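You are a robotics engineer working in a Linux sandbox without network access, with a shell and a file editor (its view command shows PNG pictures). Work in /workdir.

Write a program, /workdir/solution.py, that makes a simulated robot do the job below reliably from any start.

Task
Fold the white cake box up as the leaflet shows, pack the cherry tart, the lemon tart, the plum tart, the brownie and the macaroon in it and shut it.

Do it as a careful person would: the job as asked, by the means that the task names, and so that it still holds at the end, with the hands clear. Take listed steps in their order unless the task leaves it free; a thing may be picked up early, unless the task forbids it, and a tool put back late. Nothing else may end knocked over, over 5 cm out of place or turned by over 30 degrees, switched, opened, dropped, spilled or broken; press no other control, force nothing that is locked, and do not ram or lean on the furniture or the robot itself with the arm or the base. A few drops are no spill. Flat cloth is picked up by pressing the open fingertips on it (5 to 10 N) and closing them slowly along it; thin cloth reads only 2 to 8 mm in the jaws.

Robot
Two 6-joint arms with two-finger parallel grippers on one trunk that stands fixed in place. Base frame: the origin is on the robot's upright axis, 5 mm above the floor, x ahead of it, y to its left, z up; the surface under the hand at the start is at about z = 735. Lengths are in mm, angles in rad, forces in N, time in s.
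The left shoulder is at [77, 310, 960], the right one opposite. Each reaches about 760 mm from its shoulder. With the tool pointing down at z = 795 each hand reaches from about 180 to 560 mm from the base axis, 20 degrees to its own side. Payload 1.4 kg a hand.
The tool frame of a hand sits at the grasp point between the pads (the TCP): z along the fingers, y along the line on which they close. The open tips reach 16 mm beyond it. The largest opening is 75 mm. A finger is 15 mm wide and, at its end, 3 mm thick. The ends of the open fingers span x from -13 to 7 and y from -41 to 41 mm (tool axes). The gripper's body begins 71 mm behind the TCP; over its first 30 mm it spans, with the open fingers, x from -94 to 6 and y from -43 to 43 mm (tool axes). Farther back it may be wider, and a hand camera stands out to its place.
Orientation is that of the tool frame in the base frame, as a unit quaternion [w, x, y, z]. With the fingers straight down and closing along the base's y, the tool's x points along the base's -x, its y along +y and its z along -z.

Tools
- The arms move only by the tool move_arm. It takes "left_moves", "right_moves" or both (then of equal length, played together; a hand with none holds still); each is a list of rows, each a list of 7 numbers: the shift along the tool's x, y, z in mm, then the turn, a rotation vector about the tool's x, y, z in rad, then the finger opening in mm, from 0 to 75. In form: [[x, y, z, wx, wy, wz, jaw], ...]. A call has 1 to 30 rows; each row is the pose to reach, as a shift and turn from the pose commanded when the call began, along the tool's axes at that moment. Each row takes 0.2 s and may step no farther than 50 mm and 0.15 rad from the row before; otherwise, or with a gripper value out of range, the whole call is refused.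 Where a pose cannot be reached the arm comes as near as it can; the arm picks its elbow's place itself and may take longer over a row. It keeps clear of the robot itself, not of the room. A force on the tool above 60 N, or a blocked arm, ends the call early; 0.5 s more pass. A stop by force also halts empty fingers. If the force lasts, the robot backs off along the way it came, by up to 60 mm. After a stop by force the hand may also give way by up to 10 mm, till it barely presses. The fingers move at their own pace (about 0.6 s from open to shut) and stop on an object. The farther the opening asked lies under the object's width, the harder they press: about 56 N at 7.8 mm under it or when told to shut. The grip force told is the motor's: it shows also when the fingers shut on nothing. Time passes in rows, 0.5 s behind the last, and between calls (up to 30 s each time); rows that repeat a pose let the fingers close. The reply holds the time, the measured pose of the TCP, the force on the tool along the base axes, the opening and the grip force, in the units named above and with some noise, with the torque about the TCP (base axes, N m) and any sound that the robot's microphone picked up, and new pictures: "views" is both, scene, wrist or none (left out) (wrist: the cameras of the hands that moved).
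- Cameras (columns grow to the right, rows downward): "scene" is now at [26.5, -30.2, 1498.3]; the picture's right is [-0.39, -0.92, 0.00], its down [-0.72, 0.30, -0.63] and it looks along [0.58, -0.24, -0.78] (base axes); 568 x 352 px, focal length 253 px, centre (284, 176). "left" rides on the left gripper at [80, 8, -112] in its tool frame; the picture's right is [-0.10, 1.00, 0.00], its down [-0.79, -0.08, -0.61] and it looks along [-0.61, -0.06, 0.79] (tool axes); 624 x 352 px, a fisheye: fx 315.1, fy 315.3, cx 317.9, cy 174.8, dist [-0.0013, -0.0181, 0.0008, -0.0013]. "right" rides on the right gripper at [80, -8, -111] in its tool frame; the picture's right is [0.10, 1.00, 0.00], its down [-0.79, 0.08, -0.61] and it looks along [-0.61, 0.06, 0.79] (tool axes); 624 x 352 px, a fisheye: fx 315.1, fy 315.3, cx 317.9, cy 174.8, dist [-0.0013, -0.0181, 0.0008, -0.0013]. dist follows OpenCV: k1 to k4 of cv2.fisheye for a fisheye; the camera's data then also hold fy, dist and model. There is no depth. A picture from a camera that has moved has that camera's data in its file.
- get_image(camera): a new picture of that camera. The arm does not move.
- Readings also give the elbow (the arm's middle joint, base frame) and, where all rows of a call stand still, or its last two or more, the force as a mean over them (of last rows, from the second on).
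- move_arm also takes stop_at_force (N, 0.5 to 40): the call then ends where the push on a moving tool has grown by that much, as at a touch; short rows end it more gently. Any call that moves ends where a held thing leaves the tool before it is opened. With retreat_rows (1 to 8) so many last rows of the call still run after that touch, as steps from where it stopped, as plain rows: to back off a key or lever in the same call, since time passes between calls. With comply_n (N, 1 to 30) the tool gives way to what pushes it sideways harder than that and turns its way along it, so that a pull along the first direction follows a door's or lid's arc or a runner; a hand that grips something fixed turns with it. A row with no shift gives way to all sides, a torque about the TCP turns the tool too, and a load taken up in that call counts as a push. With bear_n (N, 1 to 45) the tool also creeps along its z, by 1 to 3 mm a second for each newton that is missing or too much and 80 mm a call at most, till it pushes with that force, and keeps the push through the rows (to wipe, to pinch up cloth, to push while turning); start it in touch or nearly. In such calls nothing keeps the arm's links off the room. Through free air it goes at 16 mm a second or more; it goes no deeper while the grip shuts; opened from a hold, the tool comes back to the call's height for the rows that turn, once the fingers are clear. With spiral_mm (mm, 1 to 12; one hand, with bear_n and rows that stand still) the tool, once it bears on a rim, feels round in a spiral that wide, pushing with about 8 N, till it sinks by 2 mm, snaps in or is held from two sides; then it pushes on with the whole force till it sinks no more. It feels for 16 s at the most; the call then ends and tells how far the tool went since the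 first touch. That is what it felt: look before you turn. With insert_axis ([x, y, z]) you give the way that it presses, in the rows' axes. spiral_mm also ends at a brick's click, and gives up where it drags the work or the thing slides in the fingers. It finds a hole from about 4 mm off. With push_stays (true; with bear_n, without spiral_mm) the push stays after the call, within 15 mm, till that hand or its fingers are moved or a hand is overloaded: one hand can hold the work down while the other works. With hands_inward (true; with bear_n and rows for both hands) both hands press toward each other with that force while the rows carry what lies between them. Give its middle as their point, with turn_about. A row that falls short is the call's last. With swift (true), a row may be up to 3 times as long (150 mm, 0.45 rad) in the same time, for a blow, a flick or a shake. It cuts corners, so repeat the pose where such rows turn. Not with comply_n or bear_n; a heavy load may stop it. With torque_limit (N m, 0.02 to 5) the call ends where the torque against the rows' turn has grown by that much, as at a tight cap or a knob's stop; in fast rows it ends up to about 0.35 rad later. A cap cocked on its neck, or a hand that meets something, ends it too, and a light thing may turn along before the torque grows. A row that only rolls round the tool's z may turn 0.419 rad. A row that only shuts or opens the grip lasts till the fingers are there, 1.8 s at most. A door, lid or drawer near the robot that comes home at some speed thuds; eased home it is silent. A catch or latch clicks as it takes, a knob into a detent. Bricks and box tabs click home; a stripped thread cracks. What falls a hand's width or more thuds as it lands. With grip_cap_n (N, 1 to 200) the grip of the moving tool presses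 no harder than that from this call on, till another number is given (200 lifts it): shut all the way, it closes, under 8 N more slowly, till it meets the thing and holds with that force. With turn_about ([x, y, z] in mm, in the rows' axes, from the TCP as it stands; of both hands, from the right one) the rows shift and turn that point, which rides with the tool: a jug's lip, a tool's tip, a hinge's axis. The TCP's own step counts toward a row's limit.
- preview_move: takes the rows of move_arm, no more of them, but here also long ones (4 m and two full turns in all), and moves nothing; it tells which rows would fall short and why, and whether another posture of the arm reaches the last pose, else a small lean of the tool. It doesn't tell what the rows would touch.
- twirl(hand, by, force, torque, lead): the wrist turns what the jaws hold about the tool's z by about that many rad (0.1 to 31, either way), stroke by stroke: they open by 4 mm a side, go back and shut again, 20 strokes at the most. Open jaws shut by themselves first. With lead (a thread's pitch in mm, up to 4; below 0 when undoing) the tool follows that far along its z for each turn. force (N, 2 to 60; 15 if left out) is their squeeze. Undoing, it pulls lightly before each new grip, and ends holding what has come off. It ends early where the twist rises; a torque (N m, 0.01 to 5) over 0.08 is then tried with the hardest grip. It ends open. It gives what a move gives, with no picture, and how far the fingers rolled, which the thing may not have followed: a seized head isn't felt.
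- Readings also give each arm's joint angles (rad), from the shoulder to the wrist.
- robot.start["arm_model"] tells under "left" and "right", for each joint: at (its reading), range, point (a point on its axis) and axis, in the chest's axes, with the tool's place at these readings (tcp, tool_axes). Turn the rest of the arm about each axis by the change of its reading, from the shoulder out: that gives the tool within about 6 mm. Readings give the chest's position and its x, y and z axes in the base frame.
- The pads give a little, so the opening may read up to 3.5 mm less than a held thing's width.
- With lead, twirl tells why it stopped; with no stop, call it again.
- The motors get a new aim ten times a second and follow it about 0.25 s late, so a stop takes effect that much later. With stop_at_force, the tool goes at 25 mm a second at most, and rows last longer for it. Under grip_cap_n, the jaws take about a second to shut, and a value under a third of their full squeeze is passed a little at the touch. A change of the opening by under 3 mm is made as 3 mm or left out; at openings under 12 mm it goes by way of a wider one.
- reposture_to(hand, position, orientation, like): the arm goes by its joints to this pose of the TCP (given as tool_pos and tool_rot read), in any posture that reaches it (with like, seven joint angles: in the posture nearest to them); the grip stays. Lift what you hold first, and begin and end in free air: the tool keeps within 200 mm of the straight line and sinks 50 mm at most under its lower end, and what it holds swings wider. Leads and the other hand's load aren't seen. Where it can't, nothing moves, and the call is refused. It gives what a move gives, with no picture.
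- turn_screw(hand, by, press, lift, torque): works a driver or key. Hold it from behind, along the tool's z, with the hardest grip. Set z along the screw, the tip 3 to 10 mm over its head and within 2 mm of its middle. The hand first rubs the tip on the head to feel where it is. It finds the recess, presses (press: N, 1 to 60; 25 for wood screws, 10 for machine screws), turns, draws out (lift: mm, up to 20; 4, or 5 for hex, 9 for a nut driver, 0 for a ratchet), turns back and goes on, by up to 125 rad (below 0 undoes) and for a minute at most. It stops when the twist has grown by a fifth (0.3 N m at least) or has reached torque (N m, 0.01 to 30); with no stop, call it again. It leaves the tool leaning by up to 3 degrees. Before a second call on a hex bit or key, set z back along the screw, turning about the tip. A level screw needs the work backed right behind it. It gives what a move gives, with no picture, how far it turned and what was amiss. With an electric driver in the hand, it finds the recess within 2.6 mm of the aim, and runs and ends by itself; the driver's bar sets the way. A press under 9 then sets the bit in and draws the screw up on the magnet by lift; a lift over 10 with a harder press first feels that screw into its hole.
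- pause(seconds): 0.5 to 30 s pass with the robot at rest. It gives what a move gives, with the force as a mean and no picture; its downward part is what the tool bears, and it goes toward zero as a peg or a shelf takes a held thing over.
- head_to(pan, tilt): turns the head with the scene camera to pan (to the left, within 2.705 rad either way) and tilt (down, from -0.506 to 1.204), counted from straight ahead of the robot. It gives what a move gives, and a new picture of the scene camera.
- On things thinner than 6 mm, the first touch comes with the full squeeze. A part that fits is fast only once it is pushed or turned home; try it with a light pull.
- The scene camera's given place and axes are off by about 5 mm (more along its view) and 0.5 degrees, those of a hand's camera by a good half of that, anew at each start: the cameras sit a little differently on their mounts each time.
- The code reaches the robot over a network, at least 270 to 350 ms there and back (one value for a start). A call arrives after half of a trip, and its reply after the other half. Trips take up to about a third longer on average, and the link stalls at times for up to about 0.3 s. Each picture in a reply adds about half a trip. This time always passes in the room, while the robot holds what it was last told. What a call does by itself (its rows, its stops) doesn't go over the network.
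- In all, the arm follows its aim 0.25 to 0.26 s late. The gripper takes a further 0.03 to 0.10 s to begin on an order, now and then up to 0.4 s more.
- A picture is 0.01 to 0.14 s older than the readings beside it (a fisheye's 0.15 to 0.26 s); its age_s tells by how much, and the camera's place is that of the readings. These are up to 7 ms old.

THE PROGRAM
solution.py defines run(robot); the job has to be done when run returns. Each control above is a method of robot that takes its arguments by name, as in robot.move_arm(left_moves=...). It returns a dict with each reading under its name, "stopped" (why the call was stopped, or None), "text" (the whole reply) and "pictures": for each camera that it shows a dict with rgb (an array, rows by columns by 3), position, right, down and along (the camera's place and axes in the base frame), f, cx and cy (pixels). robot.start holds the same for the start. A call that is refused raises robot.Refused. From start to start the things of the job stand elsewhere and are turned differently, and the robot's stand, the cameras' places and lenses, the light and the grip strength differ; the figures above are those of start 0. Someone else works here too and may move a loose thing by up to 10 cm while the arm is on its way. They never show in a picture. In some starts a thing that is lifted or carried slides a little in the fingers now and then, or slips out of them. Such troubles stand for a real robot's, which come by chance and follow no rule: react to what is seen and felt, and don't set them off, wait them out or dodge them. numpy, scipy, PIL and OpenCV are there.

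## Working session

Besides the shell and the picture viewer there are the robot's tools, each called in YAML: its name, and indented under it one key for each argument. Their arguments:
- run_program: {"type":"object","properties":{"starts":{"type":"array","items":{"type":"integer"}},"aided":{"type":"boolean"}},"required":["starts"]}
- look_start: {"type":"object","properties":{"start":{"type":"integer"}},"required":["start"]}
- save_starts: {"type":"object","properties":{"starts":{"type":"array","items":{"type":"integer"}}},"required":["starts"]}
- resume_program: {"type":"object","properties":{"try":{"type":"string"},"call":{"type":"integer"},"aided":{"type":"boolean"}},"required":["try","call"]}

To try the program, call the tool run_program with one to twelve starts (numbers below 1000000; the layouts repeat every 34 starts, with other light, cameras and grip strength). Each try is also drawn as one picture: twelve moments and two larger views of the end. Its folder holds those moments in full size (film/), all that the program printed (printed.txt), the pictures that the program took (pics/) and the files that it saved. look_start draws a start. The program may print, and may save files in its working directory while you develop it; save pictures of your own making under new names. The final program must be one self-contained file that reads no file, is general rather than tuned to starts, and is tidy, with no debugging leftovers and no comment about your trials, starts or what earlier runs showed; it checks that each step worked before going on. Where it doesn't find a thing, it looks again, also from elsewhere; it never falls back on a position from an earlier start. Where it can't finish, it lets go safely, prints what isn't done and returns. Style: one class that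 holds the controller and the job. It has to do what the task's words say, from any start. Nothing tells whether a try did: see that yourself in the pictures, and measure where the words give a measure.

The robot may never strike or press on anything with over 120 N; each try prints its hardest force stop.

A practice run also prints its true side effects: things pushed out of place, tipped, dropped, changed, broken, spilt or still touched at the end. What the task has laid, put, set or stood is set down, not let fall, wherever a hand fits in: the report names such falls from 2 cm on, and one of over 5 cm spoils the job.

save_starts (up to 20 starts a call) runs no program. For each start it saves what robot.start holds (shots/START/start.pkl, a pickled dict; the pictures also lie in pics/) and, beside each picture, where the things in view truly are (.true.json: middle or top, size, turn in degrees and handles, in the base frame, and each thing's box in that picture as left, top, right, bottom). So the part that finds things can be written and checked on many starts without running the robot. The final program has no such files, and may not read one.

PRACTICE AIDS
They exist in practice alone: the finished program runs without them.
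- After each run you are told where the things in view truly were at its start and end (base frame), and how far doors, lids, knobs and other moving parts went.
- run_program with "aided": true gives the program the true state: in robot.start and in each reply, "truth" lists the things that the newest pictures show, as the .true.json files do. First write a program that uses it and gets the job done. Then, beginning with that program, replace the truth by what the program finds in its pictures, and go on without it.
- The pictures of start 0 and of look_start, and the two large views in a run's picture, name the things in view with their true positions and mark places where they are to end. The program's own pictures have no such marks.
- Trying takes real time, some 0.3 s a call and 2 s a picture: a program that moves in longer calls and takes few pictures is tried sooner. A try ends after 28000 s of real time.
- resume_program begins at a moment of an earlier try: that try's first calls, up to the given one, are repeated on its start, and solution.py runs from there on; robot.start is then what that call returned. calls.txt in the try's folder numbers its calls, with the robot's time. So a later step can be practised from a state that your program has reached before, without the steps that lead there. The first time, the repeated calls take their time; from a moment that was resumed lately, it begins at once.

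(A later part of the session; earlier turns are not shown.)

```bash
cd /workdir; dev/nt.sh 062_24
```

```text
121 [[-37, 34], [14, -6]] -38 F [1. 5. 27.] w 61.9 g 0.0 [92, 84, 9] [411.0, -81.0, 751.0] 0
122 [[-38, 33], [13, -6]] -38 F [0. 4. 26.] w 61.9 g 0.0 [92, 85, 8] [411.0, -81.0, 751.0] 0
122 [[-50, -3], [2, 29]] 31 F [-2. 2. 26.] w 58.2 g 3.6 [] [411.0, -81.0, 751.0] 0
123 [[-35, 24], [5, 9]] -20 F [-2. 8. 34.] w 40.9 g 29.7 [92, 74, 30] [411.0, -81.0, 751.0] 0
123 [[-48, -2], [2, 29]] 32 F [-0. 2. 26.] w 56.8 g 9.2 [] [411.0, -81.0, 751.0] 0
124 [[-23, 15], [6, 6]] -16 F [1. 0. 37.] w 28.0 g 29.8 [91, 35, 100] [412.0, -81.0, 751.0] 0
125 !! stopped in row 19 (left hand): the held thing left the tool; the commanded park
128 [[-16, 1], [2, 0]] -3 F [-3. 3. 13.] w 15.4 g 12.1 [89, 73, 98] [409.0, -83.0, 751.0] 0
129 [[-16, 2], [1, 1]] -2 F [-0. 3. 12.] w 15.1 g 56.7 [90, 71, 100] [409.0, -83.0, 751.0] 0
130 [[-18, 0], [1, 2]] 6 F [-7. 15. 20.] w 16.5 g 57.5 [91, 70, 101] [411.0, -83.0, 752.0] 0
131 [[-12, 2], [-1, 2]] -1 F [5. -5. 11.] w 8.4 g 55.5 [90, 68, 112] [412.0, -84.0, 753.0] 1
132 [[-21, 56], [21, 58]] 3 F [3. -5. -1.] w 39.5 g 0.1 [82, 68, 57] [401.0, -65.0, 751.0] 0
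132 END t 594 cpu 1
```

```bash
cd /workdir; python3 dev/tips.py 061_24 left front 121 135 front top inner fearR fearL sideR sideL | sed 's/goal.*F/F/'; python3 dev/tips.py 062_24 left front 121 132 front top inner fearR fearL sideR sideL| sed 's/goal.*F/F/'; dev/nt.sh 055_24 | grep -E "fear|side" | head -20
```

```text
121 exp [[22, 106], [65, 42]] -56 F [-2. -0.  1.] w 75.0 g 0.1 {'front': 80, 'top': 68, 'inner': 3, 'fearR': 98, 'fearL': 96, 'sideR': 75, 'sideL': 76}
122 exp [[-19, 48], [13, -6]] -60 F [ 1. -2. 23.] w 60.5 g 0.0 {'front': 80, 'top': 74, 'inner': 4, 'fearR': 100, 'fearL': 98, 'sideR': 77, 'sideL': 78}
123 exp [[-29, 38], [11, -6]] -48 F [ 1.  1. 22.] w 57.4 g 0.0 {'front': 88, 'top': 81, 'inner': 8, 'fearR': 117, 'fearL': 114, 'sideR': 85, 'sideL': 86}
124 exp [[-40, 35], [11, -6]] -39 F [ 0.  3. 26.] w 63.6 g 0.1 {'front': 92, 'top': 79, 'inner': 12, 'fearR': 118, 'fearL': 116, 'sideR': 88, 'sideL': 88}
125 exp [[-41, 33], [10, -1]] -34 F [-0.  7. 26.] w 59.1 g 4.6 {'front': 92, 'top': 76, 'inner': 18, 'fearR': 118, 'fearL': 116, 'sideR': 88, 'sideL': 88}
126 exp [[-40, 29], [7, 2]] -30 F [-1.  7. 26.] w 51.8 g 5.1 {'front': 92, 'top': 74, 'inner': 22, 'fearR': 117, 'fearL': 116, 'sideR': 89, 'sideL': 89}
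127 exp [[-35, 23], [6, 3]] -26 F [-1.  6. 28.] w 43.7 g 6.4 {'front': 89, 'top': 76, 'inner': 34, 'fearR': 110, 'fearL': 109, 'sideR': 92, 'sideL': 92}
128 exp [[-29, 17], [6, 2]] -23 F [-3.  3. 28.] w 35.3 g 7.9 {'front': 90, 'top': 53, 'inner': 74, 'fearR': 104, 'fearL': 93, 'sideR': 92, 'sideL': 84}
129 exp [[-21, 11], [6, 1]] -21 F [-3.  4. 28.] w 26.9 g 20.6 {'front': 91, 'top': 42, 'inner': 101, 'fearR': 98, 'fearL': 93, 'sideR': 92, 'sideL': 84}
130 exp [[-25, 11], [0, 1]] -23 F [ 1.  0. -0.] w 24.6 g 1.8 {'front': 88, 'top': 67, 'inner': 91, 'fearR': 89, 'fearL': 89, 'sideR': 87, 'sideL': 87}
131 exp [[-25, 11], [0, 0]] -23 F [-0.  1.  3.] w 24.6 g 1.0 {'front': 88, 'top': 69, 'inner': 88, 'fearR': 89, 'fearL': 89, 'sideR': 87, 'sideL': 87}
132 park [[-24, 11], [0, 0]] -23 F [-1.  1.  2.] w 24.4 g 0.6 {'front': 88, 'top': 74, 'inner': 83, 'fearR': 89, 'fearL': 89, 'sideR': 87, 'sideL': 87}
133 park [[-24, 11], [0, 0]] -23 F [1. 0. 3.] w 24.4 g 0.9 {'front': 88, 'top': 75, 'inner': 82, 'fearR': 89, 'fearL': 89, 'sideR': 88, 'sideL': 88}
134 exp [[-43, 56], [-24, 51]] -15 F [-1.  1. -3.] w 17.9 g 35.0 {'front': 88, 'top': 78, 'inner': 90, 'fearR': 89, 'fearL': 89, 'sideR': 88, 'sideL': 88}
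135 exp [[-48, 77], [-29, 72]] -14 F [-0. -1. -1.] w 17.4 g 56.7 {'front': 88, 'top': 78, 'inner': 90, 'fearR': 89, 'fearL': 89, 'sideR': 88, 'sideL': 88}
121 exp [[-37, 34], [14, -6]] -38 F [ 1.  5. 27.] w 61.9 g 0.0 {'front': 92, 'top': 84, 'inner': 9, 'fearR': 122, 'fearL': 119, 'sideR': 90, 'sideL': 90}
122 exp [[-38, 33], [13, -6]] -38 F [ 0.  4. 26.] w 61.9 g 0.0 {'front': 92, 'top': 85, 'inner': 8, 'fearR': 122, 'fearL': 120, 'sideR': 91, 'sideL': 91}
123 exp [[-35, 24], [5, 9]] -20 F [-2.  8. 34.] w 40.9 g 29.7 {'front': 92, 'top': 74, 'inner': 30, 'fearR': 118, 'fearL': 117, 'sideR': 92, 'sideL': 92}
124 exp [[-23, 15], [6, 6]] -16 F [ 1.  0. 37.] w 28.0 g 29.8 {'front': 91, 'top': 35, 'inner': 100, 'fearR': 102, 'fearL': 93, 'sideR': 92, 'sideL': 83}
125 park [[-20, 6], [0, 0]] -17 F [0. 0. 4.] w 19.0 g 1.8 {'front': 88, 'top': 69, 'inner': 97, 'fearR': 89, 'fearL': 89, 'sideR': 87, 'sideL': 87}
126 park [[-12, -6], [8, -11]] -13 F [ 1. -3. 32.] w 18.2 g 0.2 {'front': 88, 'top': 73, 'inner': 95, 'fearR': 89, 'fearL': 89, 'sideR': 88, 'sideL': 88}
127 park [[-12, -6], [8, -11]] -13 F [ 0. -2. 32.] w 18.2 g 0.2 {'front': 88, 'top': 73, 'inner': 94, 'fearR': 89, 'fearL': 89, 'sideR': 88, 'sideL': 88}
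128 exp [[-16, 1], [2, 0]] -3 F [-3.  3. 13.] w 15.4 g 12.1 {'front': 89, 'top': 73, 'inner': 98, 'fearR': 90, 'fearL': 90, 'sideR': 88, 'sideL': 88}
129 exp [[-16, 2], [1, 1]] -2 F [-0.  3. 12.] w 15.1 g 56.7 {'front': 90, 'top': 71, 'inner': 100, 'fearR': 91, 'fearL': 91, 'sideR': 88, 'sideL': 88}
130 exp [[-18, 0], [1, 2]] 6 F [-7. 15. 20.] w 16.5 g 57.5 {'front': 91, 'top': 70, 'inner': 101, 'fearR': 92, 'fearL': 92, 'sideR': 88, 'sideL': 88}
131 exp [[-12, 2], [-1, 2]] -1 F [ 5. -5. 11.] w 8.4 g 55.5 {'front': 90, 'top': 68, 'inner': 112, 'fearR': 90, 'fearL': 90, 'sideR': 88, 'sideL': 88}
132 exp [[-21, 56], [21, 58]] 3 F [ 3. -5. -1.] w 39.5 g 0.1 {'front': 82, 'top': 68, 'inner': 57, 'fearR': 89, 'fearL': 89, 'sideR': 87, 'sideL': 87}
 7 bend sideR plan 58 jaw 42 w 55 g 12.3
 8 see 0.92 sideR=23 
 9 bend sideR plan 84 jaw 42 w 47 g 7.1
 10 see 0.84 sideR=42 
 12 bend sideR plan 163 jaw 13 w 21 g 10.7
 13 see 0.89 sideR=78 
 19 bend sideL plan 58 jaw 42 w 56 g 7.9
 20 see 0.72 sideL=26 moved [-4.3 1.3 -0.2] 
 21 bend sideL plan 91 jaw 39 w 46 g 6.6
 22 see 0.72 sideL=42 
 24 bend sideL plan 163 jaw 13 w 14 g 6.4
 25 see 0.71 sideL=78 
 34 see 0.76 sideR=78 bearR=6 
 37 see 0.74 sideR=78 bearR=9 
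 40 see 0.71 sideR=78 bearR=47 
 47 see 0.83 sideR=77 bearR=44 
 54 see 0.75 sideR=78 bearR=91 
 70 see 0.83 sideL=79 bearL=-3 
 76 see 0.68 sideL=78 bearL=90 
 84 see 0.80 sideR=78 fearR=80 
```

```bash
cd /workdir/dev; python3 - <<'E'
p='p4_fold.py'; t=open(p).read()
a=t.index("    def roll_ways(self, stance):"); b=t.index("    def upright(self, stance):")
t=t[:a]+'''    def roll_ways(self, stance):
        """With the outer fingertip braced at the front wall's foot, the inner one levels the inner wall and rolls it over."""
        frame = self.crease('front')

        def at(lean, jaw, foot=(4, 0), force=(0, 0)):
            return self.fingertip(frame, stance, foot, -lean, jaw, force, jaw / 2 + 2.5)

        level = [at(62, 60, (32, 8)), at(62, 60, (8, 1)), at(62, 60, force=(-5, -8)),
                 *(at(*point, force=(-12, -12)) for point in finer([(62, 60), (51, 57), (42, 60)], 3)), at(42, 60, force=(-8, -20))]
        path = finer([(42, 60), (35, 54), (30, 47), (26, 39), (22, 31), (17, 23)], 3)
        return at(56, 60, (62, 40)), level, [at(*point, force=(-5, -30)) for point in path]

'''+t[b:]
a=t.index("    def roll_over(self, pair):"); b=t.index("    # ------------------------------------------------------------------ the back wall")
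t=t[:a]+'''    def roll_over(self, pair):
        holder, roller = pair
        hand = roller.hand
        self.park(hand)
        self.bend('front', holder, FOLDS['front'][0])
        self.loosen(front=(82, 6), fearR=(93, 6), fearL=(93, 6))
        above = self.roll_ways(roller)[0]
        self.see(self.travel(hand, above.pose, above.jaw, hold=2, views='both'), 'front', 'top')
        if self.angle('front') < 68:
            raise Trouble('the front wall is not held up')
        above, level, roll = self.roll_ways(roller)
        held = partial(self.astride, self.crease('front'), holder)
        self.move(**{hand: [above] + level}, speed=60, hold=1); rep(self,'left','front',*WATCH)
        self.move(**{holder.hand: [held(34, TILT, 60, press=PRESS), held(34, TILT, 66, press=3), held(36, TILT, 70, 2), held(46, TILT, 75, 2),
                                   held(46, TILT, 75, press=PRESS), held(46, TILT, 58, press=PRESS)]}, speed=50, hold=2, grip=10); rep(self,'left','front',*WATCH)
        self.move(**{hand: roll}, speed=45, hold=2, grip=40); rep(self,'left','front',*WATCH)
        self.move(**{holder.hand: [held(46, TILT, 75, press=PRESS), held(46, TILT, 75, press=6), held(44, TILT, 75, 4),
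                                   held(38, TILT, 75, 70)]}, speed=80, grip=200); rep(self,'left','front',*WATCH)
        self.loosen(front=(89, 2), top=(80, 4), inner=(99, 4), sideR=(89, 2), sideL=(89, 2), fearR=(90, 1), fearL=(90, 1))
        self.park(holder.hand)
        self.seat_tabs(self.upright(roller)[1])

    def seat_tabs(self, stance):
        """The jaws, astride the double wall, squeeze it and rock it till both its tabs have clicked; then they let go."""
        hand, at = stance.hand, partial(self.fingertip, self.crease('front'), stance)
        low, high = (-3.4, 7), (-3.4, 70)
        self.move(**{hand: [at((-8, 5), -3, 22, (0, -5)), *[at(low, -3, 0, (0, -3))] * 4]}, speed=40, grip=200); rep(self,'left','front',*WATCH)
        for grip in (200, 30, 200, 15):
            if self.clicks < 2:
                self.move(**{hand: [at(low, -7, 0, (0, -5))] * 2}, speed=40, grip=grip); rep(self,'left','front',*WATCH)
                self.move(**{hand: [*(at(low, tilt, 0, (0, -20)) for tilt in (0, 10, 10, 10, 3)), at(low, 0, 0, (0, -5))]}, speed=50); rep(self,'left','front',*WATCH)
        reply = self.move(**{hand: [at(low, 0, 0), *[at(low, 0, 40)] * 3, at(high, 0, 40)]}, speed=80, hold=2, grip=200, views='both'); rep(self,'left','front',*WATCH)
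        self.see(reply, *(() if self.clicks > 1 else ('front', 'top', 'inner')))
        if self.clicks < 2:
            raise Trouble('the tabs did not click home')

'''+t[b:]
t=t.replace("[above, *roll[::9]]","[above, *roll[::5]]")
open(p,'w').write(t)
p='p0_head.py'; t=open(p).read()
t=t.replace("'top': (150, 66)","'top': (110, 50)"); open(p,'w').write(t)
p='p8_job.py'; t=open(p).read()
t=t.replace("                Step('lock the tabs', [], self.lock_stances, self.lock),\n",""); open(p,'w').write(t)
p='dbg.py'; t=open(p).read()
t=t.replace("def rep(s,h,cr,*names):\n","WATCH=('front','top','inner','fearR','fearL','sideR','sideL')\ndef rep(s,h,cr,*names):\n    if FAKE(s) or not s.truth: return\n")
open(p,'w').write(t)
E
cat > e_part.py <<'E'
def exp(s):
    steps=CakeBoxPacker.steps(s); names=[t.what for t in steps]
    a=[i for i,n in enumerate(names) if FROM in n][0]; b=[i for i,n in enumerate(names) if TO in n][0]
    for i in range(a,b+1):
        try: steps[i].do(s.make_room(steps[i:]))
        except Trouble as t: s.failed(steps[i],t); break
E
cat > part.sh <<'E'
#!/bin/bash
# part.sh RUN_START CALL 'from step' 'to step'
cd /workdir; (cat dev/e_part.py; echo "FROM,TO='$3','$4'") > /tmp/e_part.py; dev/mk.sh /tmp/e_part.py runs/${1%_*}_start${1#*_} $2
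E
chmod +x part.sh; cd ..; dev/nt.sh 055_24 | grep -E "^ *[0-9]+ [A-Z]{4}"; dev/nt.sh 055_16 | grep -E "^ *[0-9]+ [A-Z]{4}" | cut -c1-90;  dev/nt.sh 055_16 88 97
```

```text
 4 FOLD THE RIGHT SIDE UP r+1/0/12 room 28 cpu 0
 13 FOLD THE LEFT SIDE UP r-1/50/22 room 21 cpu 0
 25 FOLD THE RIGHT BACK EAR IN ((left 0 -115 -90 38) r+1/0/20) room 42 cpu 0
 40 FAIL an ear springs back too far ['fold_ear:1177']
 47 FOLD THE RIGHT BACK EAR IN ((left 0 -115 -90 38) r+1/0/10) room 23 cpu 0
 58 FOLD THE LEFT BACK EAR IN ((left 0 -115 -90 38) r-1/0/20) room 31 cpu 0
 62 FAIL the box does not look as it should ['fold_ear:1170', 'hover:978', 'see:1849', 'see:827']
 70 FOLD THE LEFT BACK EAR IN ((left 0 -60 -60 38) r-1/0/30) room 29 cpu 1
 79 FOLD THE RIGHT FRONT EAR IN ((right 0 115 90 38) l-1/0/20) room 31 cpu 0
 87 SLIDE [461.7 -116.6 169.1] -> [415. -75. 193.]
 91 FOLD THE LEFT FRONT EAR IN ((right 0 115 90 38) l+1/0/20) room 31 cpu 26
 99 CREASE THE TOP OF THE FRONT WALL r+1/0/22 room 22 cpu 0
112 FOLD THE FRONT WALL UP r+1/0/0 room 25 cpu 0
117 ROLL THE INNER WALL OVER (r+1/-50/12 l+1/45/0) room 11 cpu 1
127 FAIL the box does not look as it should ['roll_over:1240', 'see:1849', 'see:827']
132 ROLL THE INNER WALL OVER (r+1/-50/12 l+1/45/0) room 11 cpu 1
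141 FAIL a move ended early (stopped in row 3 (left hand): the held thing left the tool; the commanded pose is now the ['roll_over:1236', 'move:440']
146 ROLL THE INNER WALL OVER (r+1/-50/12 l+1/45/0) room 11 cpu 1
146 LOCK THE TABS ((press (left 0 -82 -90 10)) (squee l+1/0/0)) room 45 cpu 0
151 FOLD THE RIGHT WING IN r+1/-25/0 room 21 cpu 0
160 FOLD THE LEFT WING IN r-1/25/-12 room 14 cpu 0
181 FOLD THE FLAP IN r-1/0/0 room 36 cpu 0
188 FOLD THE BACK WALL UP ((left 0 0 -90 28) r-1/0/24) room 30 cpu 0
195 FAIL the box does not look as it should ['raise_back:1301', 'see:1849', 'see:827']
201 FAIL the box does not look as it should ['look_again:1773', 'see:1849', 'see:827']
205 FOLD THE BACK WALL UP ((left 0 0 -30 28) r-1/30/24) room 24 cpu 0
208 FAIL the box does not look as it should ['raise_back:1298', 'hover:978', 'see:1849', 'see:827']
214 FAIL the box does not look as it should ['look_again:1773', 'see:1849', 'see:827']
 6 DRAG [494.4 -25.3 182.3] -> [475.5 4.1 182. ]
 6 FOLD THE RIGHT SIDE UP l-1/50/22 room 16 cpu 1
 16 FAIL the left arm cannot reach a pose ['fold_flap:1087', 'bend:1853', 'bend:1070', 'mo
 20 FOLD THE RIGHT SIDE UP r-1/-50/-12 room 5 cpu 0
 24 SLIDE [485.8 -2.7 180.7] -> [475. -25. 161.]
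 29 FOLD THE LEFT SIDE UP r-1/50/22 room 17 cpu 7
 41 FOLD THE RIGHT BACK EAR IN ((left 0 -115 -90 38) r+1/0/20) room 20 cpu 0
 56 FOLD THE LEFT BACK EAR IN ((left 0 -115 -90 38) r-1/0/20) room 21 cpu 0
 64 FOLD THE RIGHT FRONT EAR IN ((right 0 115 90 38) l-1/0/20) room 41 cpu 1
 74 SLIDE [475.7 -22.5 163.6] -> [460. -50. 193.]
 78 FOLD THE LEFT FRONT EAR IN ((right 0 60 90 38) l+1/0/30) room 23 cpu 16
 86 CREASE THE TOP OF THE FRONT WALL r+1/0/22 room 31 cpu 0
 99 FOLD THE FRONT WALL UP r+1/0/12 room 30 cpu 0
104 ROLL THE INNER WALL OVER (r+1/-50/22 l+1/45/0) room 16 cpu 1
110 FAIL a move ended early (stopped in row 22 (left hand): the force on the tool passed i
117 ROLL THE INNER WALL OVER (r+1/-50/22 l+1/45/0) room 16 cpu 1
127 LOCK THE TABS ((press (left 0 -82 -90 10)) (squee l+1/0/0)) room 34 cpu 0
128 FAIL the box does not look as it should ['lock:1269', 'hover:978', 'see:1849', 'see:82
132 LOCK THE TABS ((press (right 0 -82 -90 10)) (squee l+1/0/12)) room 29 cpu 0
133 FAIL the box does not look as it should ['lock:1269', 'hover:978', 'see:1849', 'see:82
138 LOCK THE TABS ((press (right 0 -82 90 10)) (squee l+1/0/24)) room 30 cpu 0
140 FAIL the box does not look as it should ['lock:1269', 'hover:978', 'see:1849', 'see:82
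144 LOCK THE TABS ((press (left 0 -82 -90 20)) (squee r+1/0/12)) room 43 cpu 0
146 FAIL the box does not look as it should ['lock:1269', 'hover:978', 'see:1849', 'see:82
 89 bend top plan 52 jaw 44 w 57 g 11.9
 90 see 0.91 top=15 
 91 bend top plan 65 jaw 49 w 56 g 9.3
 92 see 0.91 top=24 
 93 bend top plan 79 jaw 45 w 50 g 8.6
 94 see 0.88 top=32 moved [0.2 -3.5 0.3] 
 95 bend top plan 93 jaw 38 w 38 g 0.1
 96 see 0.87 top=37 
```

```bash
cd /workdir/dev; cat ov.py; cat p7_shut.py
```

```text
"""ov.py cols scale run:cam:call ... : pictures with the filter's overlay (state after the call's look); cam in capitals: no overlay"""
import sys; sys.path.insert(0,'/workdir/dev')
from logs import *
import solution as S
class R: pass
def at(L,n,after=True):
    rb=R(); rb.start=L[0][1]; st=S.__dict__.pop('STATE',None); s=S.Dev(rb); by={e['n']:(r,e) for _,r,e in L if e}
    s.__dict__.update(copy.deepcopy(by[n+1][1]['pre'])); s.goal={h:S.Way(*g) for h,g in s.goal.items()}; r,e=by[n]
    if not after: s.x,s.P,_,s.mount=copy.deepcopy(e['see'])
    s.log=[('',r,{})]
    return s,r,e
if __name__=='__main__':
    ims=[];lab=[];C={}; k=float(sys.argv[2])
    for a in sys.argv[3:]:
        run,c,ns=a.split(':'); run=runs(run.replace('_','_start'))[0]; L=C.setdefault(run,None) or load(run); C[run]=L
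        for n in map(int,ns.split(',')):
            s,r,e=at(L,n)
            for cc,p in r['pictures'].items():
                if cc[0] in c.lower():
                    im=s.overlay(cc,p) if cc[0] in c else cv2.resize(p['rgb'],None,fx=2,fy=2,interpolation=cv2.INTER_CUBIC)
                    if cc=='scene':
                        u,v=(2*S.project(p,S.apply(S.inverse(s.camera(cc,p)),S.apply(s.box(),[0,30,0])))).astype(int); u=np.clip(u,240,896); v=np.clip(v,135,569); im=im[v-135:v+135,u-240:u+240]
                    ims.append(cv2.resize(im,(int(624*k),int(352*k)),interpolation=cv2.INTER_AREA)); lab.append(f'{run[9:]} {cc[0]}{n}')
    sheet(ims,int(sys.argv[1]),'/tmp/a.png',1,lab)

    # ------------------------------------------------------------------ shutting

    def behind(self, stance, point, lean=60, force=(0, 0), finger=1):
        """The lower (1) or upper (-1) fingertip of a wide open hand at a point (out, up) from the back crease."""
        return self.fingertip(self.crease('back'), stance, point, -lean, 75, force, finger * 37.5)

    def before(self, stance, point, force=(0, 0)):
        """The tip of a shut hand at a point (out, up) from the front crease."""
        return self.fingertip(self.crease('front'), stance, point, -45, 0, force)

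    def lid_ways(self, stance):
        """The upper finger swings the lid over while the lower one comes to stand behind the box; follows it; leaves."""
        at = partial(self.behind, stance)
        arc = finer([(190, min(self.angle('back') + .8 * self.angle('lid') - 8, 62)), (170, 62), (80, 90)], 5)
        swing = [at(polar(*arc[0]) + [70, z], finger=-1) for z in (40, 0)] + [at(polar(*point), finger=-1) for point in arc]
        swing += [at((18, 8), force=(-1.5, 0)), at((2, 5), force=(-2, -1.5)), at((2, 2), force=(-2, -4))._replace(speed=30),
                  at((2, 2), force=(-2, -18))]
        return swing, [at((2, 2), lean, (-2, -18)) for lean in (55, 50, 45, 41)], [at((2, 2), 41), at((30, 80), 45), at((90, 130), 45)]

    def shut_stances(self):
        points, chosen = self.obstacles(box=False), {}

        def room(rear):
            swing, follow, leave = self.lid_ways(rear)
            least = self.room('right', [*swing[::3], follow[-1], leave[-1]], points)
            if least > 0:
                own, chosen[rear] = self.roomiest(self.stances(['left'], (0, 25, -25), (8, 0, 18, 28)), lambda front: self.room(
                    'left', [self.before(front, point) for point in ((12, 24), (25, 130), (-40, 175), (-30, 43))], points, follow[-1]))
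                least = min(least, own)
            return least

        least, rear = self.roomiest(self.stances(['right'], (0, 25, -25), (12, 0, 22)), room)
        return least, (chosen.get(rear), rear)

    def on_flap(self, distance, off=0.):
        """The point (out, up) from the front crease that lies off the flap's outer face, at a distance from its crease."""
        point = [0, PANELS['flap'][1][1] + distance, -off]
        return apply(inverse(self.crease('front')) @ self.box() @ self.panel_poses()['flap'], point)[1:]

    def is_shut(self):
        return self.angle('back') > 80 and self.angle('back') + self.angle('lid') > 177

    def shut(self, choice):
        """One hand swings the lid over and stops the box; the other tucks the flap in and presses the lid home."""
        front, rear = choice
        at = partial(self.before, front)
        if self.is_shut():
            return
        self.park(*HANDS)
        self.hover('right', lambda: self.lid_ways(rear)[0][0])
        self.hover('left', lambda: at((25, 60)))
        self.move(left=[at((12, 24)), at((2, 24))], speed=60, hold=1)
        swing, follow, leave = self.lid_ways(rear)
        self.move(right=swing, speed=60, hold=2)
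        self.loosen(back=(90, 2), lid=(max(46, self.angle('lid')), 6))
        self.see(self.move(left=[at((10, 26)), at((30, 70)), at((25, 130))], speed=80, hold=2, views='both'), 'lid', 'flap')
        self.move(left=[at(self.on_flap(20, 25) + [25, 0]), at(self.on_flap(18, 12)), at(self.on_flap(18)),
                        at((-10, 82), (-2, -1.2))], speed=60)
        for push in range(4):
            was = self.box()
            reply = self.move(left=[at((-15 - 2 * push, 66), (-3, -1.2))], speed=40, hold=3, views='both')
            self.loosen(8, 2, back=(86, 3), lid=(77, 4), flap=(82, 8))
            self.see(reply, 'lid', 'flap')
            if self.on_flap(LENGTH['flap'])[0] < -5 and np.linalg.norm(gap(was, self.box())) < 6:
                break
        else:
            raise Trouble('the flap did not bend in behind the front wall')
        self.move(left=[at((-15, 45), (-3, -1.5))], speed=50, hold=2)
        self.move(right=follow, speed=60, hold=2)
        self.move(left=[at((-4, 50)), at((5, 60)), at((0, 90)), at((-30, 90)), at((-30, 45)), at((-30, 43), (0, -4))], speed=60, hold=3)
        self.move(left=[at((-30, 46)), at((20, 110))], speed=60)
        self.see(self.move(right=leave, left=[at((25, 110))], speed=60, hold=8, views='both'), 'back', 'lid')
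        if not self.is_shut():
            raise Trouble('the lid does not stay down')
```

```bash
cd /workdir/dev; python3 - <<'E'
p='p2_see.py'; t=open(p).read()
t=t.replace('''    @staticmethod
    def sound(tally):''','''    def settle(self, views, x, changed, **guess):
        """The fit after a scan of the changed creases, which starts from guessed angles for some of them."""
        x = x.copy()
        x[[CREASE[name] for name in guess]] = list(guess.values())
        for name in changed:
            x[CREASE[name]] = self.scan(views, x, name)
            self.loosen(**{name: (x[CREASE[name]], 8 if guess else 4)})
        return self.fit(views, x, (10, 8, 6, 4, 3) if guess else (6, 4, 3))

    @staticmethod
    def sound(tally):''')
t=t.replace('''        for name in changed:
            x[CREASE[name]] = self.scan(views, x, name)
            self.loosen(**{name: (x[CREASE[name]], 4)})
        x, P, tally = self.fit(views, x, (6, 4, 3))
        if not''','''        guesses = [{}] + [{name: angle} for name in changed[1:] for angle in GUESSES.get(name, ())]
        x, P, tally = max((self.settle(views, x, changed, **guess) for guess in guesses), key=lambda fit: fit[2].sum(1) @ [1, -.4])
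        if not''')
t=t.replace("max(25, .62 * tally[1].sum())","max(25, .45 * tally[1].sum())")
open(p,'w').write(t)
p='p0_head.py'; t=open(p).read()
t=t.replace("'top': (110, 50)","'top': (122, 50)")
t=t.replace('''# Room to spare''','''# Angles from which to start looking for a panel that hangs on another one of unknown angle.
GUESSES = {'inner': (0, 30, 57, 99), 'lid': (0, 15, 30, 45, 60, 95)}

# Room to spare''')
open(p,'w').write(t)
p='p4_fold.py'; t=open(p).read()
t=t.replace("inset = min(36., 68 - extent)","inset = min(48. if name == 'front' else 36., 68 - extent)")
a=t.index("    def roll_over(self, pair):"); b=t.index("    def seat_tabs(self, stance):")
t=t[:a]+'''    def roll_down(self, holder, roller):
        """One hand holds the front wall up while the other rolls the inner wall down over the ears, and stays there."""
        hand = roller.hand
        self.park(hand)
        _, held = self.bend('front', holder, FOLDS['front'][0])
        self.loosen(front=(82, 6), fearR=(93, 6), fearL=(93, 6))
        above = self.roll_ways(roller)[0]
        self.see(self.travel(hand, above.pose, above.jaw, hold=2, views='both'), 'front', 'top')
        if self.angle('front') < 68:
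            raise Trouble('the front wall is not held up')
        above, level, roll = self.roll_ways(roller)
        back = partial(self.astride, self.crease('front'), holder, 48, TILT)
        rep(self,'left','front',*WATCH)
        self.move(**{hand: [above] + level}, speed=60, hold=1); rep(self,'left','front',*WATCH)
        self.move(**{holder.hand: [held(TILT, 66, press=PRESS), held(TILT, 66, press=3), held(TILT, 70, 2), back(75, 2),
                                   back(75, press=PRESS), back(60, press=PRESS)]}, speed=50, hold=2, grip=10); rep(self,'left','front',*WATCH)
        self.move(**{hand: roll}, speed=45, hold=2, grip=40); rep(self,'left','front',*WATCH)
        self.move(**{holder.hand: [back(75, press=PRESS), back(75, press=6), back(75, 4), held(TILT, 75, 70)]}, speed=80, grip=200); rep(self,'left','front',*WATCH)
        self.loosen(front=(89, 2), top=(80, 4), inner=(99, 4), sideR=(89, 2), sideL=(89, 2), fearR=(90, 1), fearL=(90, 1))

    def double_wall(self, pair):
        holder, roller = pair
        stance = self.upright(roller)[1]
        if self.angle('front') + self.angle('top') + self.angle('inner') < 245:
            self.roll_down(holder, roller)
            self.park(holder.hand)
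        else:
            self.park(holder.hand)
            self.hover(roller.hand, lambda: self.fingertip(self.crease('front'), stance, (-8, 70), 0, 46))
            self.move(**{roller.hand: [self.fingertip(self.crease('front'), stance, (-8, z), 0, 46) for z in (70, 8)]}, speed=80)
        self.seat_tabs(stance)

'''+t[b:]
open(p,'w').write(t)
p='p8_job.py'; t=open(p).read()
t=t.replace("Step('roll the inner wall over', ['front', 'top', 'inner'], self.roll_stances, self.roll_over)","Step('roll the inner wall over and lock its tabs', ['front', 'top', 'inner'], self.roll_stances, self.double_wall)"); open(p,'w').write(t)
E
grep -n "sound(" p*.py; cat > t_see.py <<'E'
"""t_see.py RUN_START:call[:names] ... replays looks"""
import sys; sys.path.insert(0,'/workdir/dev')
from ov import *
import time
for a in sys.argv[1:]:
    run,ns,*names=a.split(':'); L=load(runs(run.replace('_','_start'))[0])
    for n in map(int,ns.split(',')):
        s,r,e=at(L,n,after=False); ch=names[0].split(',') if names else e['see'][2]; t=time.time()
        try: q=S.CakeBoxPacker.see(s,r,*ch); q=q[0].sum()/q[1].sum()
        except S.Trouble: q=0
        print(run,n,f'{q:.2f}',*(f"{k} {s.angle(k):.0f}/{s.truth[k]['now']:.0f}{'' if s.tt[k]==n else '?'}" for k in ch),f'{time.time()-t:.0f}s')
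E
cd ..; dev/part.sh 055_24 109 'crease the top' 'roll the inner'; python3 dev/t_see.py 055_24:127,132,146:front,top,inner 055_16:117,128:front,top,inner 055_24:195,201,208:back,lid
```

```text
p2_see.py:225:    def sound(tally):
p2_see.py:247:        if not self.sound(tally):
p3_survey.py:81:            if self.sound(tally):
055_24 127 0.00 front 102/72 top 70/92 inner 100/14 6s
055_24 132 0.71 front 44/45 top 83/78 inner 0/4 6s
055_24 146 0.85 front 90/88 top 92/77 inner 99/92 5s
055_16 117 0.86 front 43/43 top 64/64 inner 35/33 5s
055_16 128 0.89 front 51/51 top 86/68 inner 29/48 5s
055_24 195 0.70 back 7/0 lid 20/47? 6s
055_24 201 0.65 back 2/0 lid 26/28? 7s
055_24 208 0.51 back 7/0 lid 17/28 6s
```

resume_program:
  try: "055_start24"
  call: 109
  aided: true

```text
start 24: the program ran to its end; ended at 652 s after 35 calls; force stops 0; side effects: none; picture: runs/063_start24/film.png
truly, at the start (base frame, mm): white cake box middle [458.0, -119.0, 751.0], turned 168.0 degrees; cherry tart middle [326.0, 176.0, 773.0], turned -88.0 degrees; white cake box inside top [458.0, -120.0, 753.0], turned 168.0 degrees; lemon tart middle [324.0, 256.0, 773.0], turned -51.0 degrees; plum tart middle [322.0, 336.0, 773.0], turned -14.0 degrees; brownie middle [400.0, 214.0, 774.0], turned -80.0 degrees; macaroon middle [398.0, 304.0, 774.0], turned -88.0 degrees; cooling board middle [361.0, 257.0, 756.0], turned 2.0 degrees; white cake box right front ear middle [367.0, 12.0, 751.0], turned to 0.0 degrees (shut 90.0, open 0.0); white cake box right side middle [344.0, -94.0, 751.0], turned to 0.0 degrees (shut 90.0, open 0.0); white cake box right back ear middle [322.0, -198.0, 751.0], turned to 0.0 degrees (shut 90.0, open 0.0); white cake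 box front wall middle [481.0, -14.0, 751.0], turned to -0.0 degrees (shut 90.0, open 0.0); white cake box wall top middle [486.0, 10.0, 751.0], turned to -0.0 degrees (shut 90.0, open 0.0); white cake box inner wall middle [490.0, 33.0, 751.0], turned to 0.0 degrees (shut 90.0, open 0.0); white cake box back wall middle [436.0, -223.0, 751.0], turned to -0.0 degrees (shut 90.0, open 0.0); white cake box right lid wing middle [309.0, -303.0, 751.0], turned to 0.0 degrees (shut 90.0, open 0.0)
truly, at the end (base frame, mm): white cake box middle [411.0, -81.0, 751.0], turned -167.0 degrees; cherry tart middle [326.0, 176.0, 773.0], turned -88.0 degrees; white cake box inside top [411.0, -82.0, 753.0], turned -167.0 degrees; lemon tart middle [324.0, 256.0, 773.0], turned -51.0 degrees; plum tart middle [322.0, 336.0, 773.0], turned -14.0 degrees; brownie middle [400.0, 214.0, 774.0], turned -80.0 degrees; macaroon middle [398.0, 304.0, 774.0], turned -88.0 degrees; white cake box right lid wing middle [352.0, -311.0, 751.0], turned to 0.1 degrees (shut 90.0, open 0.0); cooling board middle [361.0, 257.0, 756.0], turned 2.0 degrees; white cake box lid flap middle [478.0, -380.0, 752.0], turned to 0.5 degrees (shut 90.0, open 0.0); white cake box lid middle [457.0, -285.0, 751.0], turned to 0.0 degrees (shut 90.0, open 0.0); white cake box right back ear middle [357.0, -179.0, 772.0], turned to 88.7 degrees (shut 90.0, open 0.0); white cake box back wall middle [434.0, -186.0, 751.0], turned to -0.0 degrees (shut 90.0, open 0.0)
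truly, parts that move: white cake box right front ear turns from 90 (shut) to 0 (open) degrees: 0 at the start, -0.7 to 145.2 on the way, 89.5 at the end; white cake box right side turns from 90 (shut) to 0 (open) degrees: 0 at the start, 0 to 99 on the way, 88.3 at the end; white cake box right back ear turns from 90 (shut) to 0 (open) degrees: 0 at the start, -0.7 to 172 on the way, 88.7 at the end; white cake box front wall turns from 90 (shut) to 0 (open) degrees: -0 at the start, -0.1 to 92.6 on the way, 89.4 at the end; white cake box wall top turns from 90 (shut) to 0 (open) degrees: -0 at the start, -0 to 113.6 on the way, 79.2 at the end; white cake box inner wall turns from 90 (shut) to 0 (open) degrees: 0 at the start, 0 to 110 on the way, 99.6 at the end; white cake box back wall turns from 90 (shut) to 0 (open) degrees: -0 at the start, -1.3 to 0.7 on the way, -0 at the end; white cake box right lid wing turns from 90 (shut) to 0 (open) degrees: 0 at the start, 0 to 0.1 on the way, 0.1 at the end
```

```bash
cd /workdir; dev/nt.sh 063_24
```

```text
109 CREASE THE TOP OF THE FRONT WALL r+1/0/22 room 19 cpu 0
110 bend top plan 122 jaw 29 w 28 g 0.0
111 see 0.81 top=44 
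112 bend top plan 122 jaw 30 w 29 g 0.0
113 see 0.76 top=49 
114 bend top plan 122 jaw 31 w 32 g 0.2
115 see 0.77 top=58 
115 FOLD THE FRONT WALL UP r+1/0/0 room 25 cpu 0
118 bend front plan 39 jaw 28 w 40 g 13.0
119 see 0.77 front=16 ERR front 16/9
120 bend front plan 63 jaw 40 w 51 g 11.0
121 see 0.77 front=23 ERR front 23/16
122 bend front plan 76 jaw 40 w 51 g 9.6
123 see 0.76 front=39 ERR front 39/33
123 ROLL THE INNER WALL OVER AND LOCK ITS TABS (r+1/-50/12 l+1/45/0) room 11 cpu 1
124 see 0.78 ERR front 38/33
126 bend front plan 84 jaw 55 w 55 g 0.0
127 see 0.67 front=84 top=61 moved [0.7 -3.4 -0.1] 
127 [[30, 94], [65, 42]] -56 F [1. 1. 0.] w 59.9 g 0.0 [84, 59, 3, 97, 95, 74, 76] [411.0, -80.0, 751.0] 0
128 [[-45, 43], [-1, -1]] -45 F [1. 11. 17.] w 60.5 g 2.6 [93, 69, 16, 117, 115, 84, 84] [410.0, -83.0, 751.0] 0
129 [[-45, 41], [-1, -3]] -45 F [2. 11. 20.] w 60.2 g 1.1 [92, 76, 12, 118, 116, 86, 86] [410.0, -83.0, 751.0] 0
130 [[-25, -2], [1, -10]] -18 F [1. 7. 30.] w 24.4 g 10.8 [90, 93, 63, 90, 90, 90, 90] [410.0, -83.0, 751.0] 0
131 [[-24, -2], [1, -10]] -18 F [-1. 7. 31.] w 24.1 g 9.1 [89, 96, 61, 90, 90, 90, 90] [410.0, -83.0, 751.0] 0
133 [[-26, 6], [-2, 4]] -6 F [1. 0. 3.] w 22.1 g 54.3 [88, 90, 70, 90, 90, 90, 90] [409.0, -83.0, 753.0] 1
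134 [[-18, 4], [0, 1]] -8 F [2. -2. 4.] w 16.0 g 53.9 [89, 76, 94, 90, 90, 90, 90] [409.0, -83.0, 751.0] 0
135 [[-10, 4], [0, 3]] -1 F [6. -5. 4.] w 8.4 g 53.9 [90, 70, 110, 90, 90, 88, 88] [410.0, -82.0, 754.0] 2
136 [[-8, 4], [3, 3]] -7 F [8. -7. 2.] w 8.7 g 30.2 [90, 70, 110, 90, 90, 88, 88] [410.0, -80.0, 762.0] 7
137 [[-9, 4], [2, 4]] 0 F [8. -6. 4.] w 8.7 g 26.7 [90, 72, 108, 90, 90, 88, 88] [410.0, -80.0, 752.0] 0
138 [[-7, 4], [4, 3]] -7 F [3. -3. 3.] w 8.4 g 56.9 [90, 72, 108, 90, 90, 88, 88] [410.0, -79.0, 761.0] 7
139 [[-10, 3], [0, 3]] -1 F [5. -7. 3.] w 8.4 g 57.0 [90, 72, 108, 90, 90, 88, 88] [413.0, -82.0, 753.0] 1
140 [[-9, 4], [2, 3]] -7 F [3. -4. 4.] w 9.0 g 17.5 [90, 73, 108, 90, 90, 88, 88] [412.0, -81.0, 761.0] 7
141 [[-9, 3], [2, 3]] 0 F [7. -8. 3.] w 9.2 g 11.1 [90, 76, 104, 90, 90, 88, 88] [413.0, -82.0, 752.0] 0
142 [[-22, 67], [20, 67]] 0 F [-1. 2. -1.] w 40.0 g 0.0 [89, 79, 100, 90, 90, 88, 88] [411.0, -81.0, 751.0] 0
142 see 0.86 front=90 top=108 inner=82 ERR top 108/79 ERR inner 82/100
142 FAIL the tabs did not click home ['double_wall:1286', 'seat_tabs:1300']
144 END t 652 cpu 12
```

```bash
cd /workdir; cat > /tmp/t.py <<'E'
import pickle,sys,numpy as np,glob
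sys.path.insert(0,'/workdir')
import solution
for run in sorted(glob.glob('runs/*')):
    try: L=pickle.load(open(f'{run}/log.pkl','rb'))
    except Exception as e: continue
    prev=None
    for i,it in enumerate(L):
        r=[x for x in it if isinstance(x,dict) and 'text' in x] if not isinstance(it,dict) else [it]
        if not r or 'text' not in r[0]: continue
        r=r[0]; T={t['name'].replace('white cake box ',''):t.get('now') for t in r.get('truth',[])}
        cur=[T.get(k) for k in('front wall','wall top','inner wall','right side','left side')]
        h=[l for l in r['text'].split('\n') if l.startswith('heard')]
        if h and 'click' in h[0]: print(run[5:],i,h,prev,'->',cur,'w',r['left_gripper_width'],r['right_gripper_width'])
        prev=cur
E
python3 /tmp/t.py; python3 - <<'E'
import pickle
L=pickle.load(open('/workdir/runs/063_start24/log.pkl','rb'))
r=[r for _,r,e in L if e and e['n']==142][0]
for t in r['truth']:
    if any(k in t['name'] for k in('inner','wall top','front wall')) or t['name']=='white cake box': print(t)
E
```

```text
036_start5 8 ['heard: click, click'] [89.7, 75.0, 105.4, 88.3, 88.3] -> [89.3, 82.3, 96.6, 88.5, 88.5] w 75.0 40.5
037_start5 0 ['heard: click, click'] None -> [89.3, 82.3, 96.6, 88.5, 88.5] w 75.0 40.5
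055_start24 150 ['heard: click, click'] [88.3, 78.1, 89.8, 90.7, 90.8] -> [89.9, 78.9, 100.0, 88.4, 88.4] w 39.5 74.5
{'name': 'white cake box', 'centre': [411.0, -81.0, 751.0], 'size': [193.0, 173.0, 3.0], 'yaw': -167.0, 'tilt': 0, 'foot_top_z': [750.0, 753.0]}
{'name': 'white cake box wall top', 'centre': [393.0, 1.0, 793.0], 'moves': 'turns', 'axis': [0.98, 0.22, 0.0], 'pivot': [392.0, 4.0, 792.0], 'now': 79.2, 'shut_open': [90.0, 0.0]}
{'name': 'white cake box inner wall', 'centre': [394.0, -3.0, 774.0], 'handles': [[394.0, -3.0, 761.0]], 'moves': 'turns', 'axis': [0.98, 0.22, 0.0], 'pivot': [393.0, -2.0, 794.0], 'now': 99.6, 'shut_open': [90.0, 0.0]}
{'name': 'white cake box front wall', 'centre': [392.0, 4.0, 772.0], 'moves': 'turns', 'axis': [0.98, 0.22, 0.0], 'pivot': [392.0, 4.0, 751.0], 'now': 89.4, 'shut_open': [90.0, 0.0]}
```

```bash
cd /workdir; cat > dev/e_x.py <<'E'
def exp(s):
    R=lambda: rep(s,'left','front',*WATCH)
    s.loosen(top=(79,2),inner=(100,2))
    hold=Hold('left',0,-81.5,-90,10); at=partial(s.holding,hold)
    s.hover('left',lambda: at(72))
    s.move(left=[at(72),at(47),at(41)._replace(speed=25)],speed=70,hold=1); R()
    for f in (4,8,14,20,28,36):
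        s.move(left=[at(41,f)],hold=3); R()
    s.move(left=[at(41),at(72)],hold=2); R()
E
sed -i "s/\[round(s.truth\[k\]\['now'\]) if/[round(s.truth[k]['now']) if/" dev/dbg.py; dev/mk.sh dev/e_x.py runs/063_start24 142
```

```text
(no output)
```

resume_program:
  try: "063_start24"
  call: 33
  aided: true

```text
start 24: the program ran to its end; ended at 145 s after 1 calls; force stops 0; side effects: cake box inner is still touched; cake box right side is still touched; picture: runs/064_start24/film.png
truly, at the start (base frame, mm): white cake box middle [458.0, -119.0, 751.0], turned 168.0 degrees; cherry tart middle [326.0, 176.0, 773.0], turned -88.0 degrees; white cake box inside top [458.0, -120.0, 753.0], turned 168.0 degrees; lemon tart middle [324.0, 256.0, 773.0], turned -51.0 degrees; plum tart middle [322.0, 336.0, 773.0], turned -14.0 degrees; brownie middle [400.0, 214.0, 774.0], turned -80.0 degrees; macaroon middle [398.0, 304.0, 774.0], turned -88.0 degrees; cooling board middle [361.0, 257.0, 756.0], turned 2.0 degrees; white cake box right front ear middle [367.0, 12.0, 751.0], turned to 0.0 degrees (shut 90.0, open 0.0); white cake box right side middle [344.0, -94.0, 751.0], turned to 0.0 degrees (shut 90.0, open 0.0); white cake box right back ear middle [322.0, -198.0, 751.0], turned to 0.0 degrees (shut 90.0, open 0.0); white cake box front wall middle [481.0, -14.0, 751.0], turned to -0.0 degrees (shut 90.0, open 0.0); white cake box wall top middle [486.0, 10.0, 751.0], turned to -0.0 degrees (shut 90.0, open 0.0); white cake box inner wall middle [490.0, 33.0, 751.0], turned to 0.0 degrees (shut 90.0, open 0.0); white cake box back wall middle [436.0, -223.0, 751.0], turned to -0.0 degrees (shut 90.0, open 0.0); white cake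 box right lid wing middle [309.0, -303.0, 751.0], turned to 0.0 degrees (shut 90.0, open 0.0)
truly, at the end (base frame, mm): white cake box middle [460.0, -101.0, 751.0], turned 170.0 degrees; cherry tart middle [326.0, 176.0, 773.0], turned -88.0 degrees; white cake box inside top [460.0, -103.0, 753.0], turned 170.0 degrees; lemon tart middle [324.0, 256.0, 773.0], turned -51.0 degrees; plum tart middle [322.0, 336.0, 773.0], turned -14.0 degrees; brownie middle [400.0, 214.0, 774.0], turned -80.0 degrees; macaroon middle [398.0, 304.0, 774.0], turned -88.0 degrees; white cake box right back ear middle [350.0, -190.0, 772.0], turned to 6.2 degrees (shut 90.0, open 0.0); white cake box wall top middle [482.0, 28.0, 751.0], turned to -0.2 degrees (shut 90.0, open 0.0); white cake box front wall middle [478.0, 4.0, 751.0], turned to -0.0 degrees (shut 90.0, open 0.0); white cake box inner wall middle [486.0, 51.0, 751.0], turned to 0.3 degrees (shut 90.0, open 0.0); white cake box right front ear middle [383.0, 22.0, 772.0], turned to -0.7 degrees (shut 90.0, open 0.0); white cake box right side middle [365.0, -85.0, 772.0], turned to 91.2 degrees (shut 90.0, open 0.0); white cake box back wall middle [442.0, -207.0, 751.0], turned to 0.0 degrees (shut 90.0, open 0.0); white cake box left front ear middle [579.0, -11.0, 771.0], turned to -3.3 degrees (shut 90.0, open 0.0); white cake box right lid wing middle [318.0, -292.0, 751.0], turned to 0.0 degrees (shut 90.0, open 0.0)
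truly, parts that move: white cake box right front ear turns from 90 (shut) to 0 (open) degrees: 0 at the start, -0.7 to 0 on the way, -0.7 at the end; white cake box right side turns from 90 (shut) to 0 (open) degrees: 0 at the start, 0 to 99 on the way, 91.2 at the end; white cake box right back ear turns from 90 (shut) to 0 (open) degrees: 0 at the start, -0.7 to 6.2 on the way, 6.2 at the end; white cake box front wall turns from 90 (shut) to 0 (open) degrees: -0 at the start, -0.1 to -0 on the way, -0 at the end; white cake box wall top turns from 90 (shut) to 0 (open) degrees: -0 at the start, -0.2 to 0.4 on the way, -0.2 at the end; white cake box inner wall turns from 90 (shut) to 0 (open) degrees: 0 at the start, 0 to 0.3 on the way, 0.3 at the end; white cake box back wall turns from 90 (shut) to 0 (open) degrees: -0 at the start, -0.4 to -0 on the way, 0 at the end; white cake box right lid wing turns from 90 (shut) to 0 (open) degrees: 0 at the start, 0 to 0 on the way, 0 at the end
```

```bash
cd /workdir; tail -4 runs/063_start24/calls.txt; dev/nt.sh 064_24
```

```text
141 636.9 s move_arm
142 639.8 s move_arm
143 647.1 s move_arm
144 652.1 s move_arm
143 !! left hand out of reach, approached as far as the arm can: row 11 (row 11: joint 6 at its end (1 is at the shoulder); short by 5.0 mm and 0.122 rad) hover
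143 EXC Trouble('a move ended early (out of reach)') ['hover:1017', 'travel:586', 'move:461']
143 END t 144 cpu 1
```

resume_program:
  try: "063_start24"
  call: 142
  aided: true

```text
start 24: the program ran to its end; ended at 660 s after 9 calls; force stops 0; side effects: none; picture: runs/065_start24/film.png
truly, at the start (base frame, mm): white cake box middle [458.0, -119.0, 751.0], turned 168.0 degrees; cherry tart middle [326.0, 176.0, 773.0], turned -88.0 degrees; white cake box inside top [458.0, -120.0, 753.0], turned 168.0 degrees; lemon tart middle [324.0, 256.0, 773.0], turned -51.0 degrees; plum tart middle [322.0, 336.0, 773.0], turned -14.0 degrees; brownie middle [400.0, 214.0, 774.0], turned -80.0 degrees; macaroon middle [398.0, 304.0, 774.0], turned -88.0 degrees; cooling board middle [361.0, 257.0, 756.0], turned 2.0 degrees; white cake box right front ear middle [367.0, 12.0, 751.0], turned to 0.0 degrees (shut 90.0, open 0.0); white cake box right side middle [344.0, -94.0, 751.0], turned to 0.0 degrees (shut 90.0, open 0.0); white cake box right back ear middle [322.0, -198.0, 751.0], turned to 0.0 degrees (shut 90.0, open 0.0); white cake box front wall middle [481.0, -14.0, 751.0], turned to -0.0 degrees (shut 90.0, open 0.0); white cake box wall top middle [486.0, 10.0, 751.0], turned to -0.0 degrees (shut 90.0, open 0.0); white cake box inner wall middle [490.0, 33.0, 751.0], turned to 0.0 degrees (shut 90.0, open 0.0); white cake box back wall middle [436.0, -223.0, 751.0], turned to -0.0 degrees (shut 90.0, open 0.0); white cake box right lid wing middle [309.0, -303.0, 751.0], turned to 0.0 degrees (shut 90.0, open 0.0)
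truly, at the end (base frame, mm): white cake box middle [411.0, -81.0, 751.0], turned -167.0 degrees; cherry tart middle [326.0, 176.0, 773.0], turned -88.0 degrees; white cake box inside top [411.0, -82.0, 753.0], turned -167.0 degrees; lemon tart middle [324.0, 256.0, 773.0], turned -51.0 degrees; plum tart middle [322.0, 336.0, 773.0], turned -14.0 degrees; brownie middle [400.0, 214.0, 774.0], turned -80.0 degrees; macaroon middle [398.0, 304.0, 774.0], turned -88.0 degrees; white cake box wall top middle [393.0, 1.0, 793.0], turned to 81.7 degrees (shut 90.0, open 0.0); white cake box inner wall middle [394.0, -3.0, 773.0], turned to 97.2 degrees (shut 90.0, open 0.0); white cake box front wall middle [392.0, 4.0, 772.0], turned to 89.3 degrees (shut 90.0, open 0.0); white cake box left side middle [506.0, -60.0, 772.0], turned to 88.5 degrees (shut 90.0, open 0.0); white cake box right side middle [316.0, -102.0, 772.0], turned to 88.5 degrees (shut 90.0, open 0.0); white cake box left back ear middle [501.0, -146.0, 772.0], turned to 89.0 degrees (shut 90.0, open 0.0); white cake box right back ear middle [357.0, -179.0, 772.0], turned to 88.7 degrees (shut 90.0, open 0.0); white cake box back wall middle [434.0, -186.0, 751.0], turned to -0.0 degrees (shut 90.0, open 0.0); cooling board middle [361.0, 257.0, 756.0], turned 2.0 degrees
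truly, parts that move: white cake box right front ear turns from 90 (shut) to 0 (open) degrees: 0 at the start, 0 to 118.2 on the way, 89.5 at the end; white cake box right side turns from 90 (shut) to 0 (open) degrees: 0 at the start, 0 to 89.9 on the way, 88.5 at the end; white cake box right back ear turns from 90 (shut) to 0 (open) degrees: 0 at the start, 0 to 88.9 on the way, 88.7 at the end; white cake box front wall turns from 90 (shut) to 0 (open) degrees: -0 at the start, -0 to 92.6 on the way, 89.3 at the end; white cake box wall top turns from 90 (shut) to 0 (open) degrees: -0 at the start, -0 to 113.6 on the way, 81.7 at the end; white cake box inner wall turns from 90 (shut) to 0 (open) degrees: 0 at the start, 0 to 110 on the way, 97.2 at the end; white cake box back wall turns from 90 (shut) to 0 (open) degrees: -0 at the start, -1.3 to 0.7 on the way, -0 at the end; white cake box right lid wing turns from 90 (shut) to 0 (open) degrees: 0 at the start, 0 to 0 on the way, 0 at the end
```

```bash
cd /workdir; dev/nt.sh 065_24
```

```text
144 [[-4, 45], [-4, 45]] -10 F [-2. 2. 1.] w 75.0 g 0.1 [89, 79, 100, 90, 90, 88, 88] [411.0, -81.0, 751.0] 0
145 [[-6, 44], [-5, 44]] -10 F [-1. 1. 4.] w 75.0 g 0.0 [89, 80, 98, 90, 90, 88, 88] [411.0, -81.0, 751.0] 0
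146 !! heard: click, click exp
146 [[-4, 43], [-4, 43]] -10 F [0. 1. 7.] w 75.0 g 0.2 [89, 81, 98, 90, 90, 88, 88] [411.0, -81.0, 751.0] 0
147 [[-5, 42], [-4, 42]] -10 F [0. -1. 15.] w 75.0 g 0.0 [89, 81, 98, 90, 90, 88, 88] [411.0, -81.0, 751.0] 0
148 [[-3, 41], [-3, 41]] -10 F [-1. -0. 22.] w 75.0 g 0.1 [89, 81, 98, 90, 90, 88, 88] [411.0, -81.0, 751.0] 0
149 [[-1, 34], [-1, 35]] -9 F [1. -1. 29.] w 75.0 g 0.1 [89, 81, 98, 90, 90, 88, 88] [411.0, -81.0, 751.0] 0
150 [[1, 32], [1, 34]] -9 F [-3. 3. 37.] w 75.0 g 0.0 [89, 82, 97, 90, 90, 88, 88] [411.0, -81.0, 751.0] 0
151 [[-5, 72], [-4, 72]] -10 F [3. -3. -0.] w 75.0 g 0.1 [89, 82, 97, 90, 90, 88, 88] [411.0, -81.0, 751.0] 0
151 END t 660 cpu 1
```

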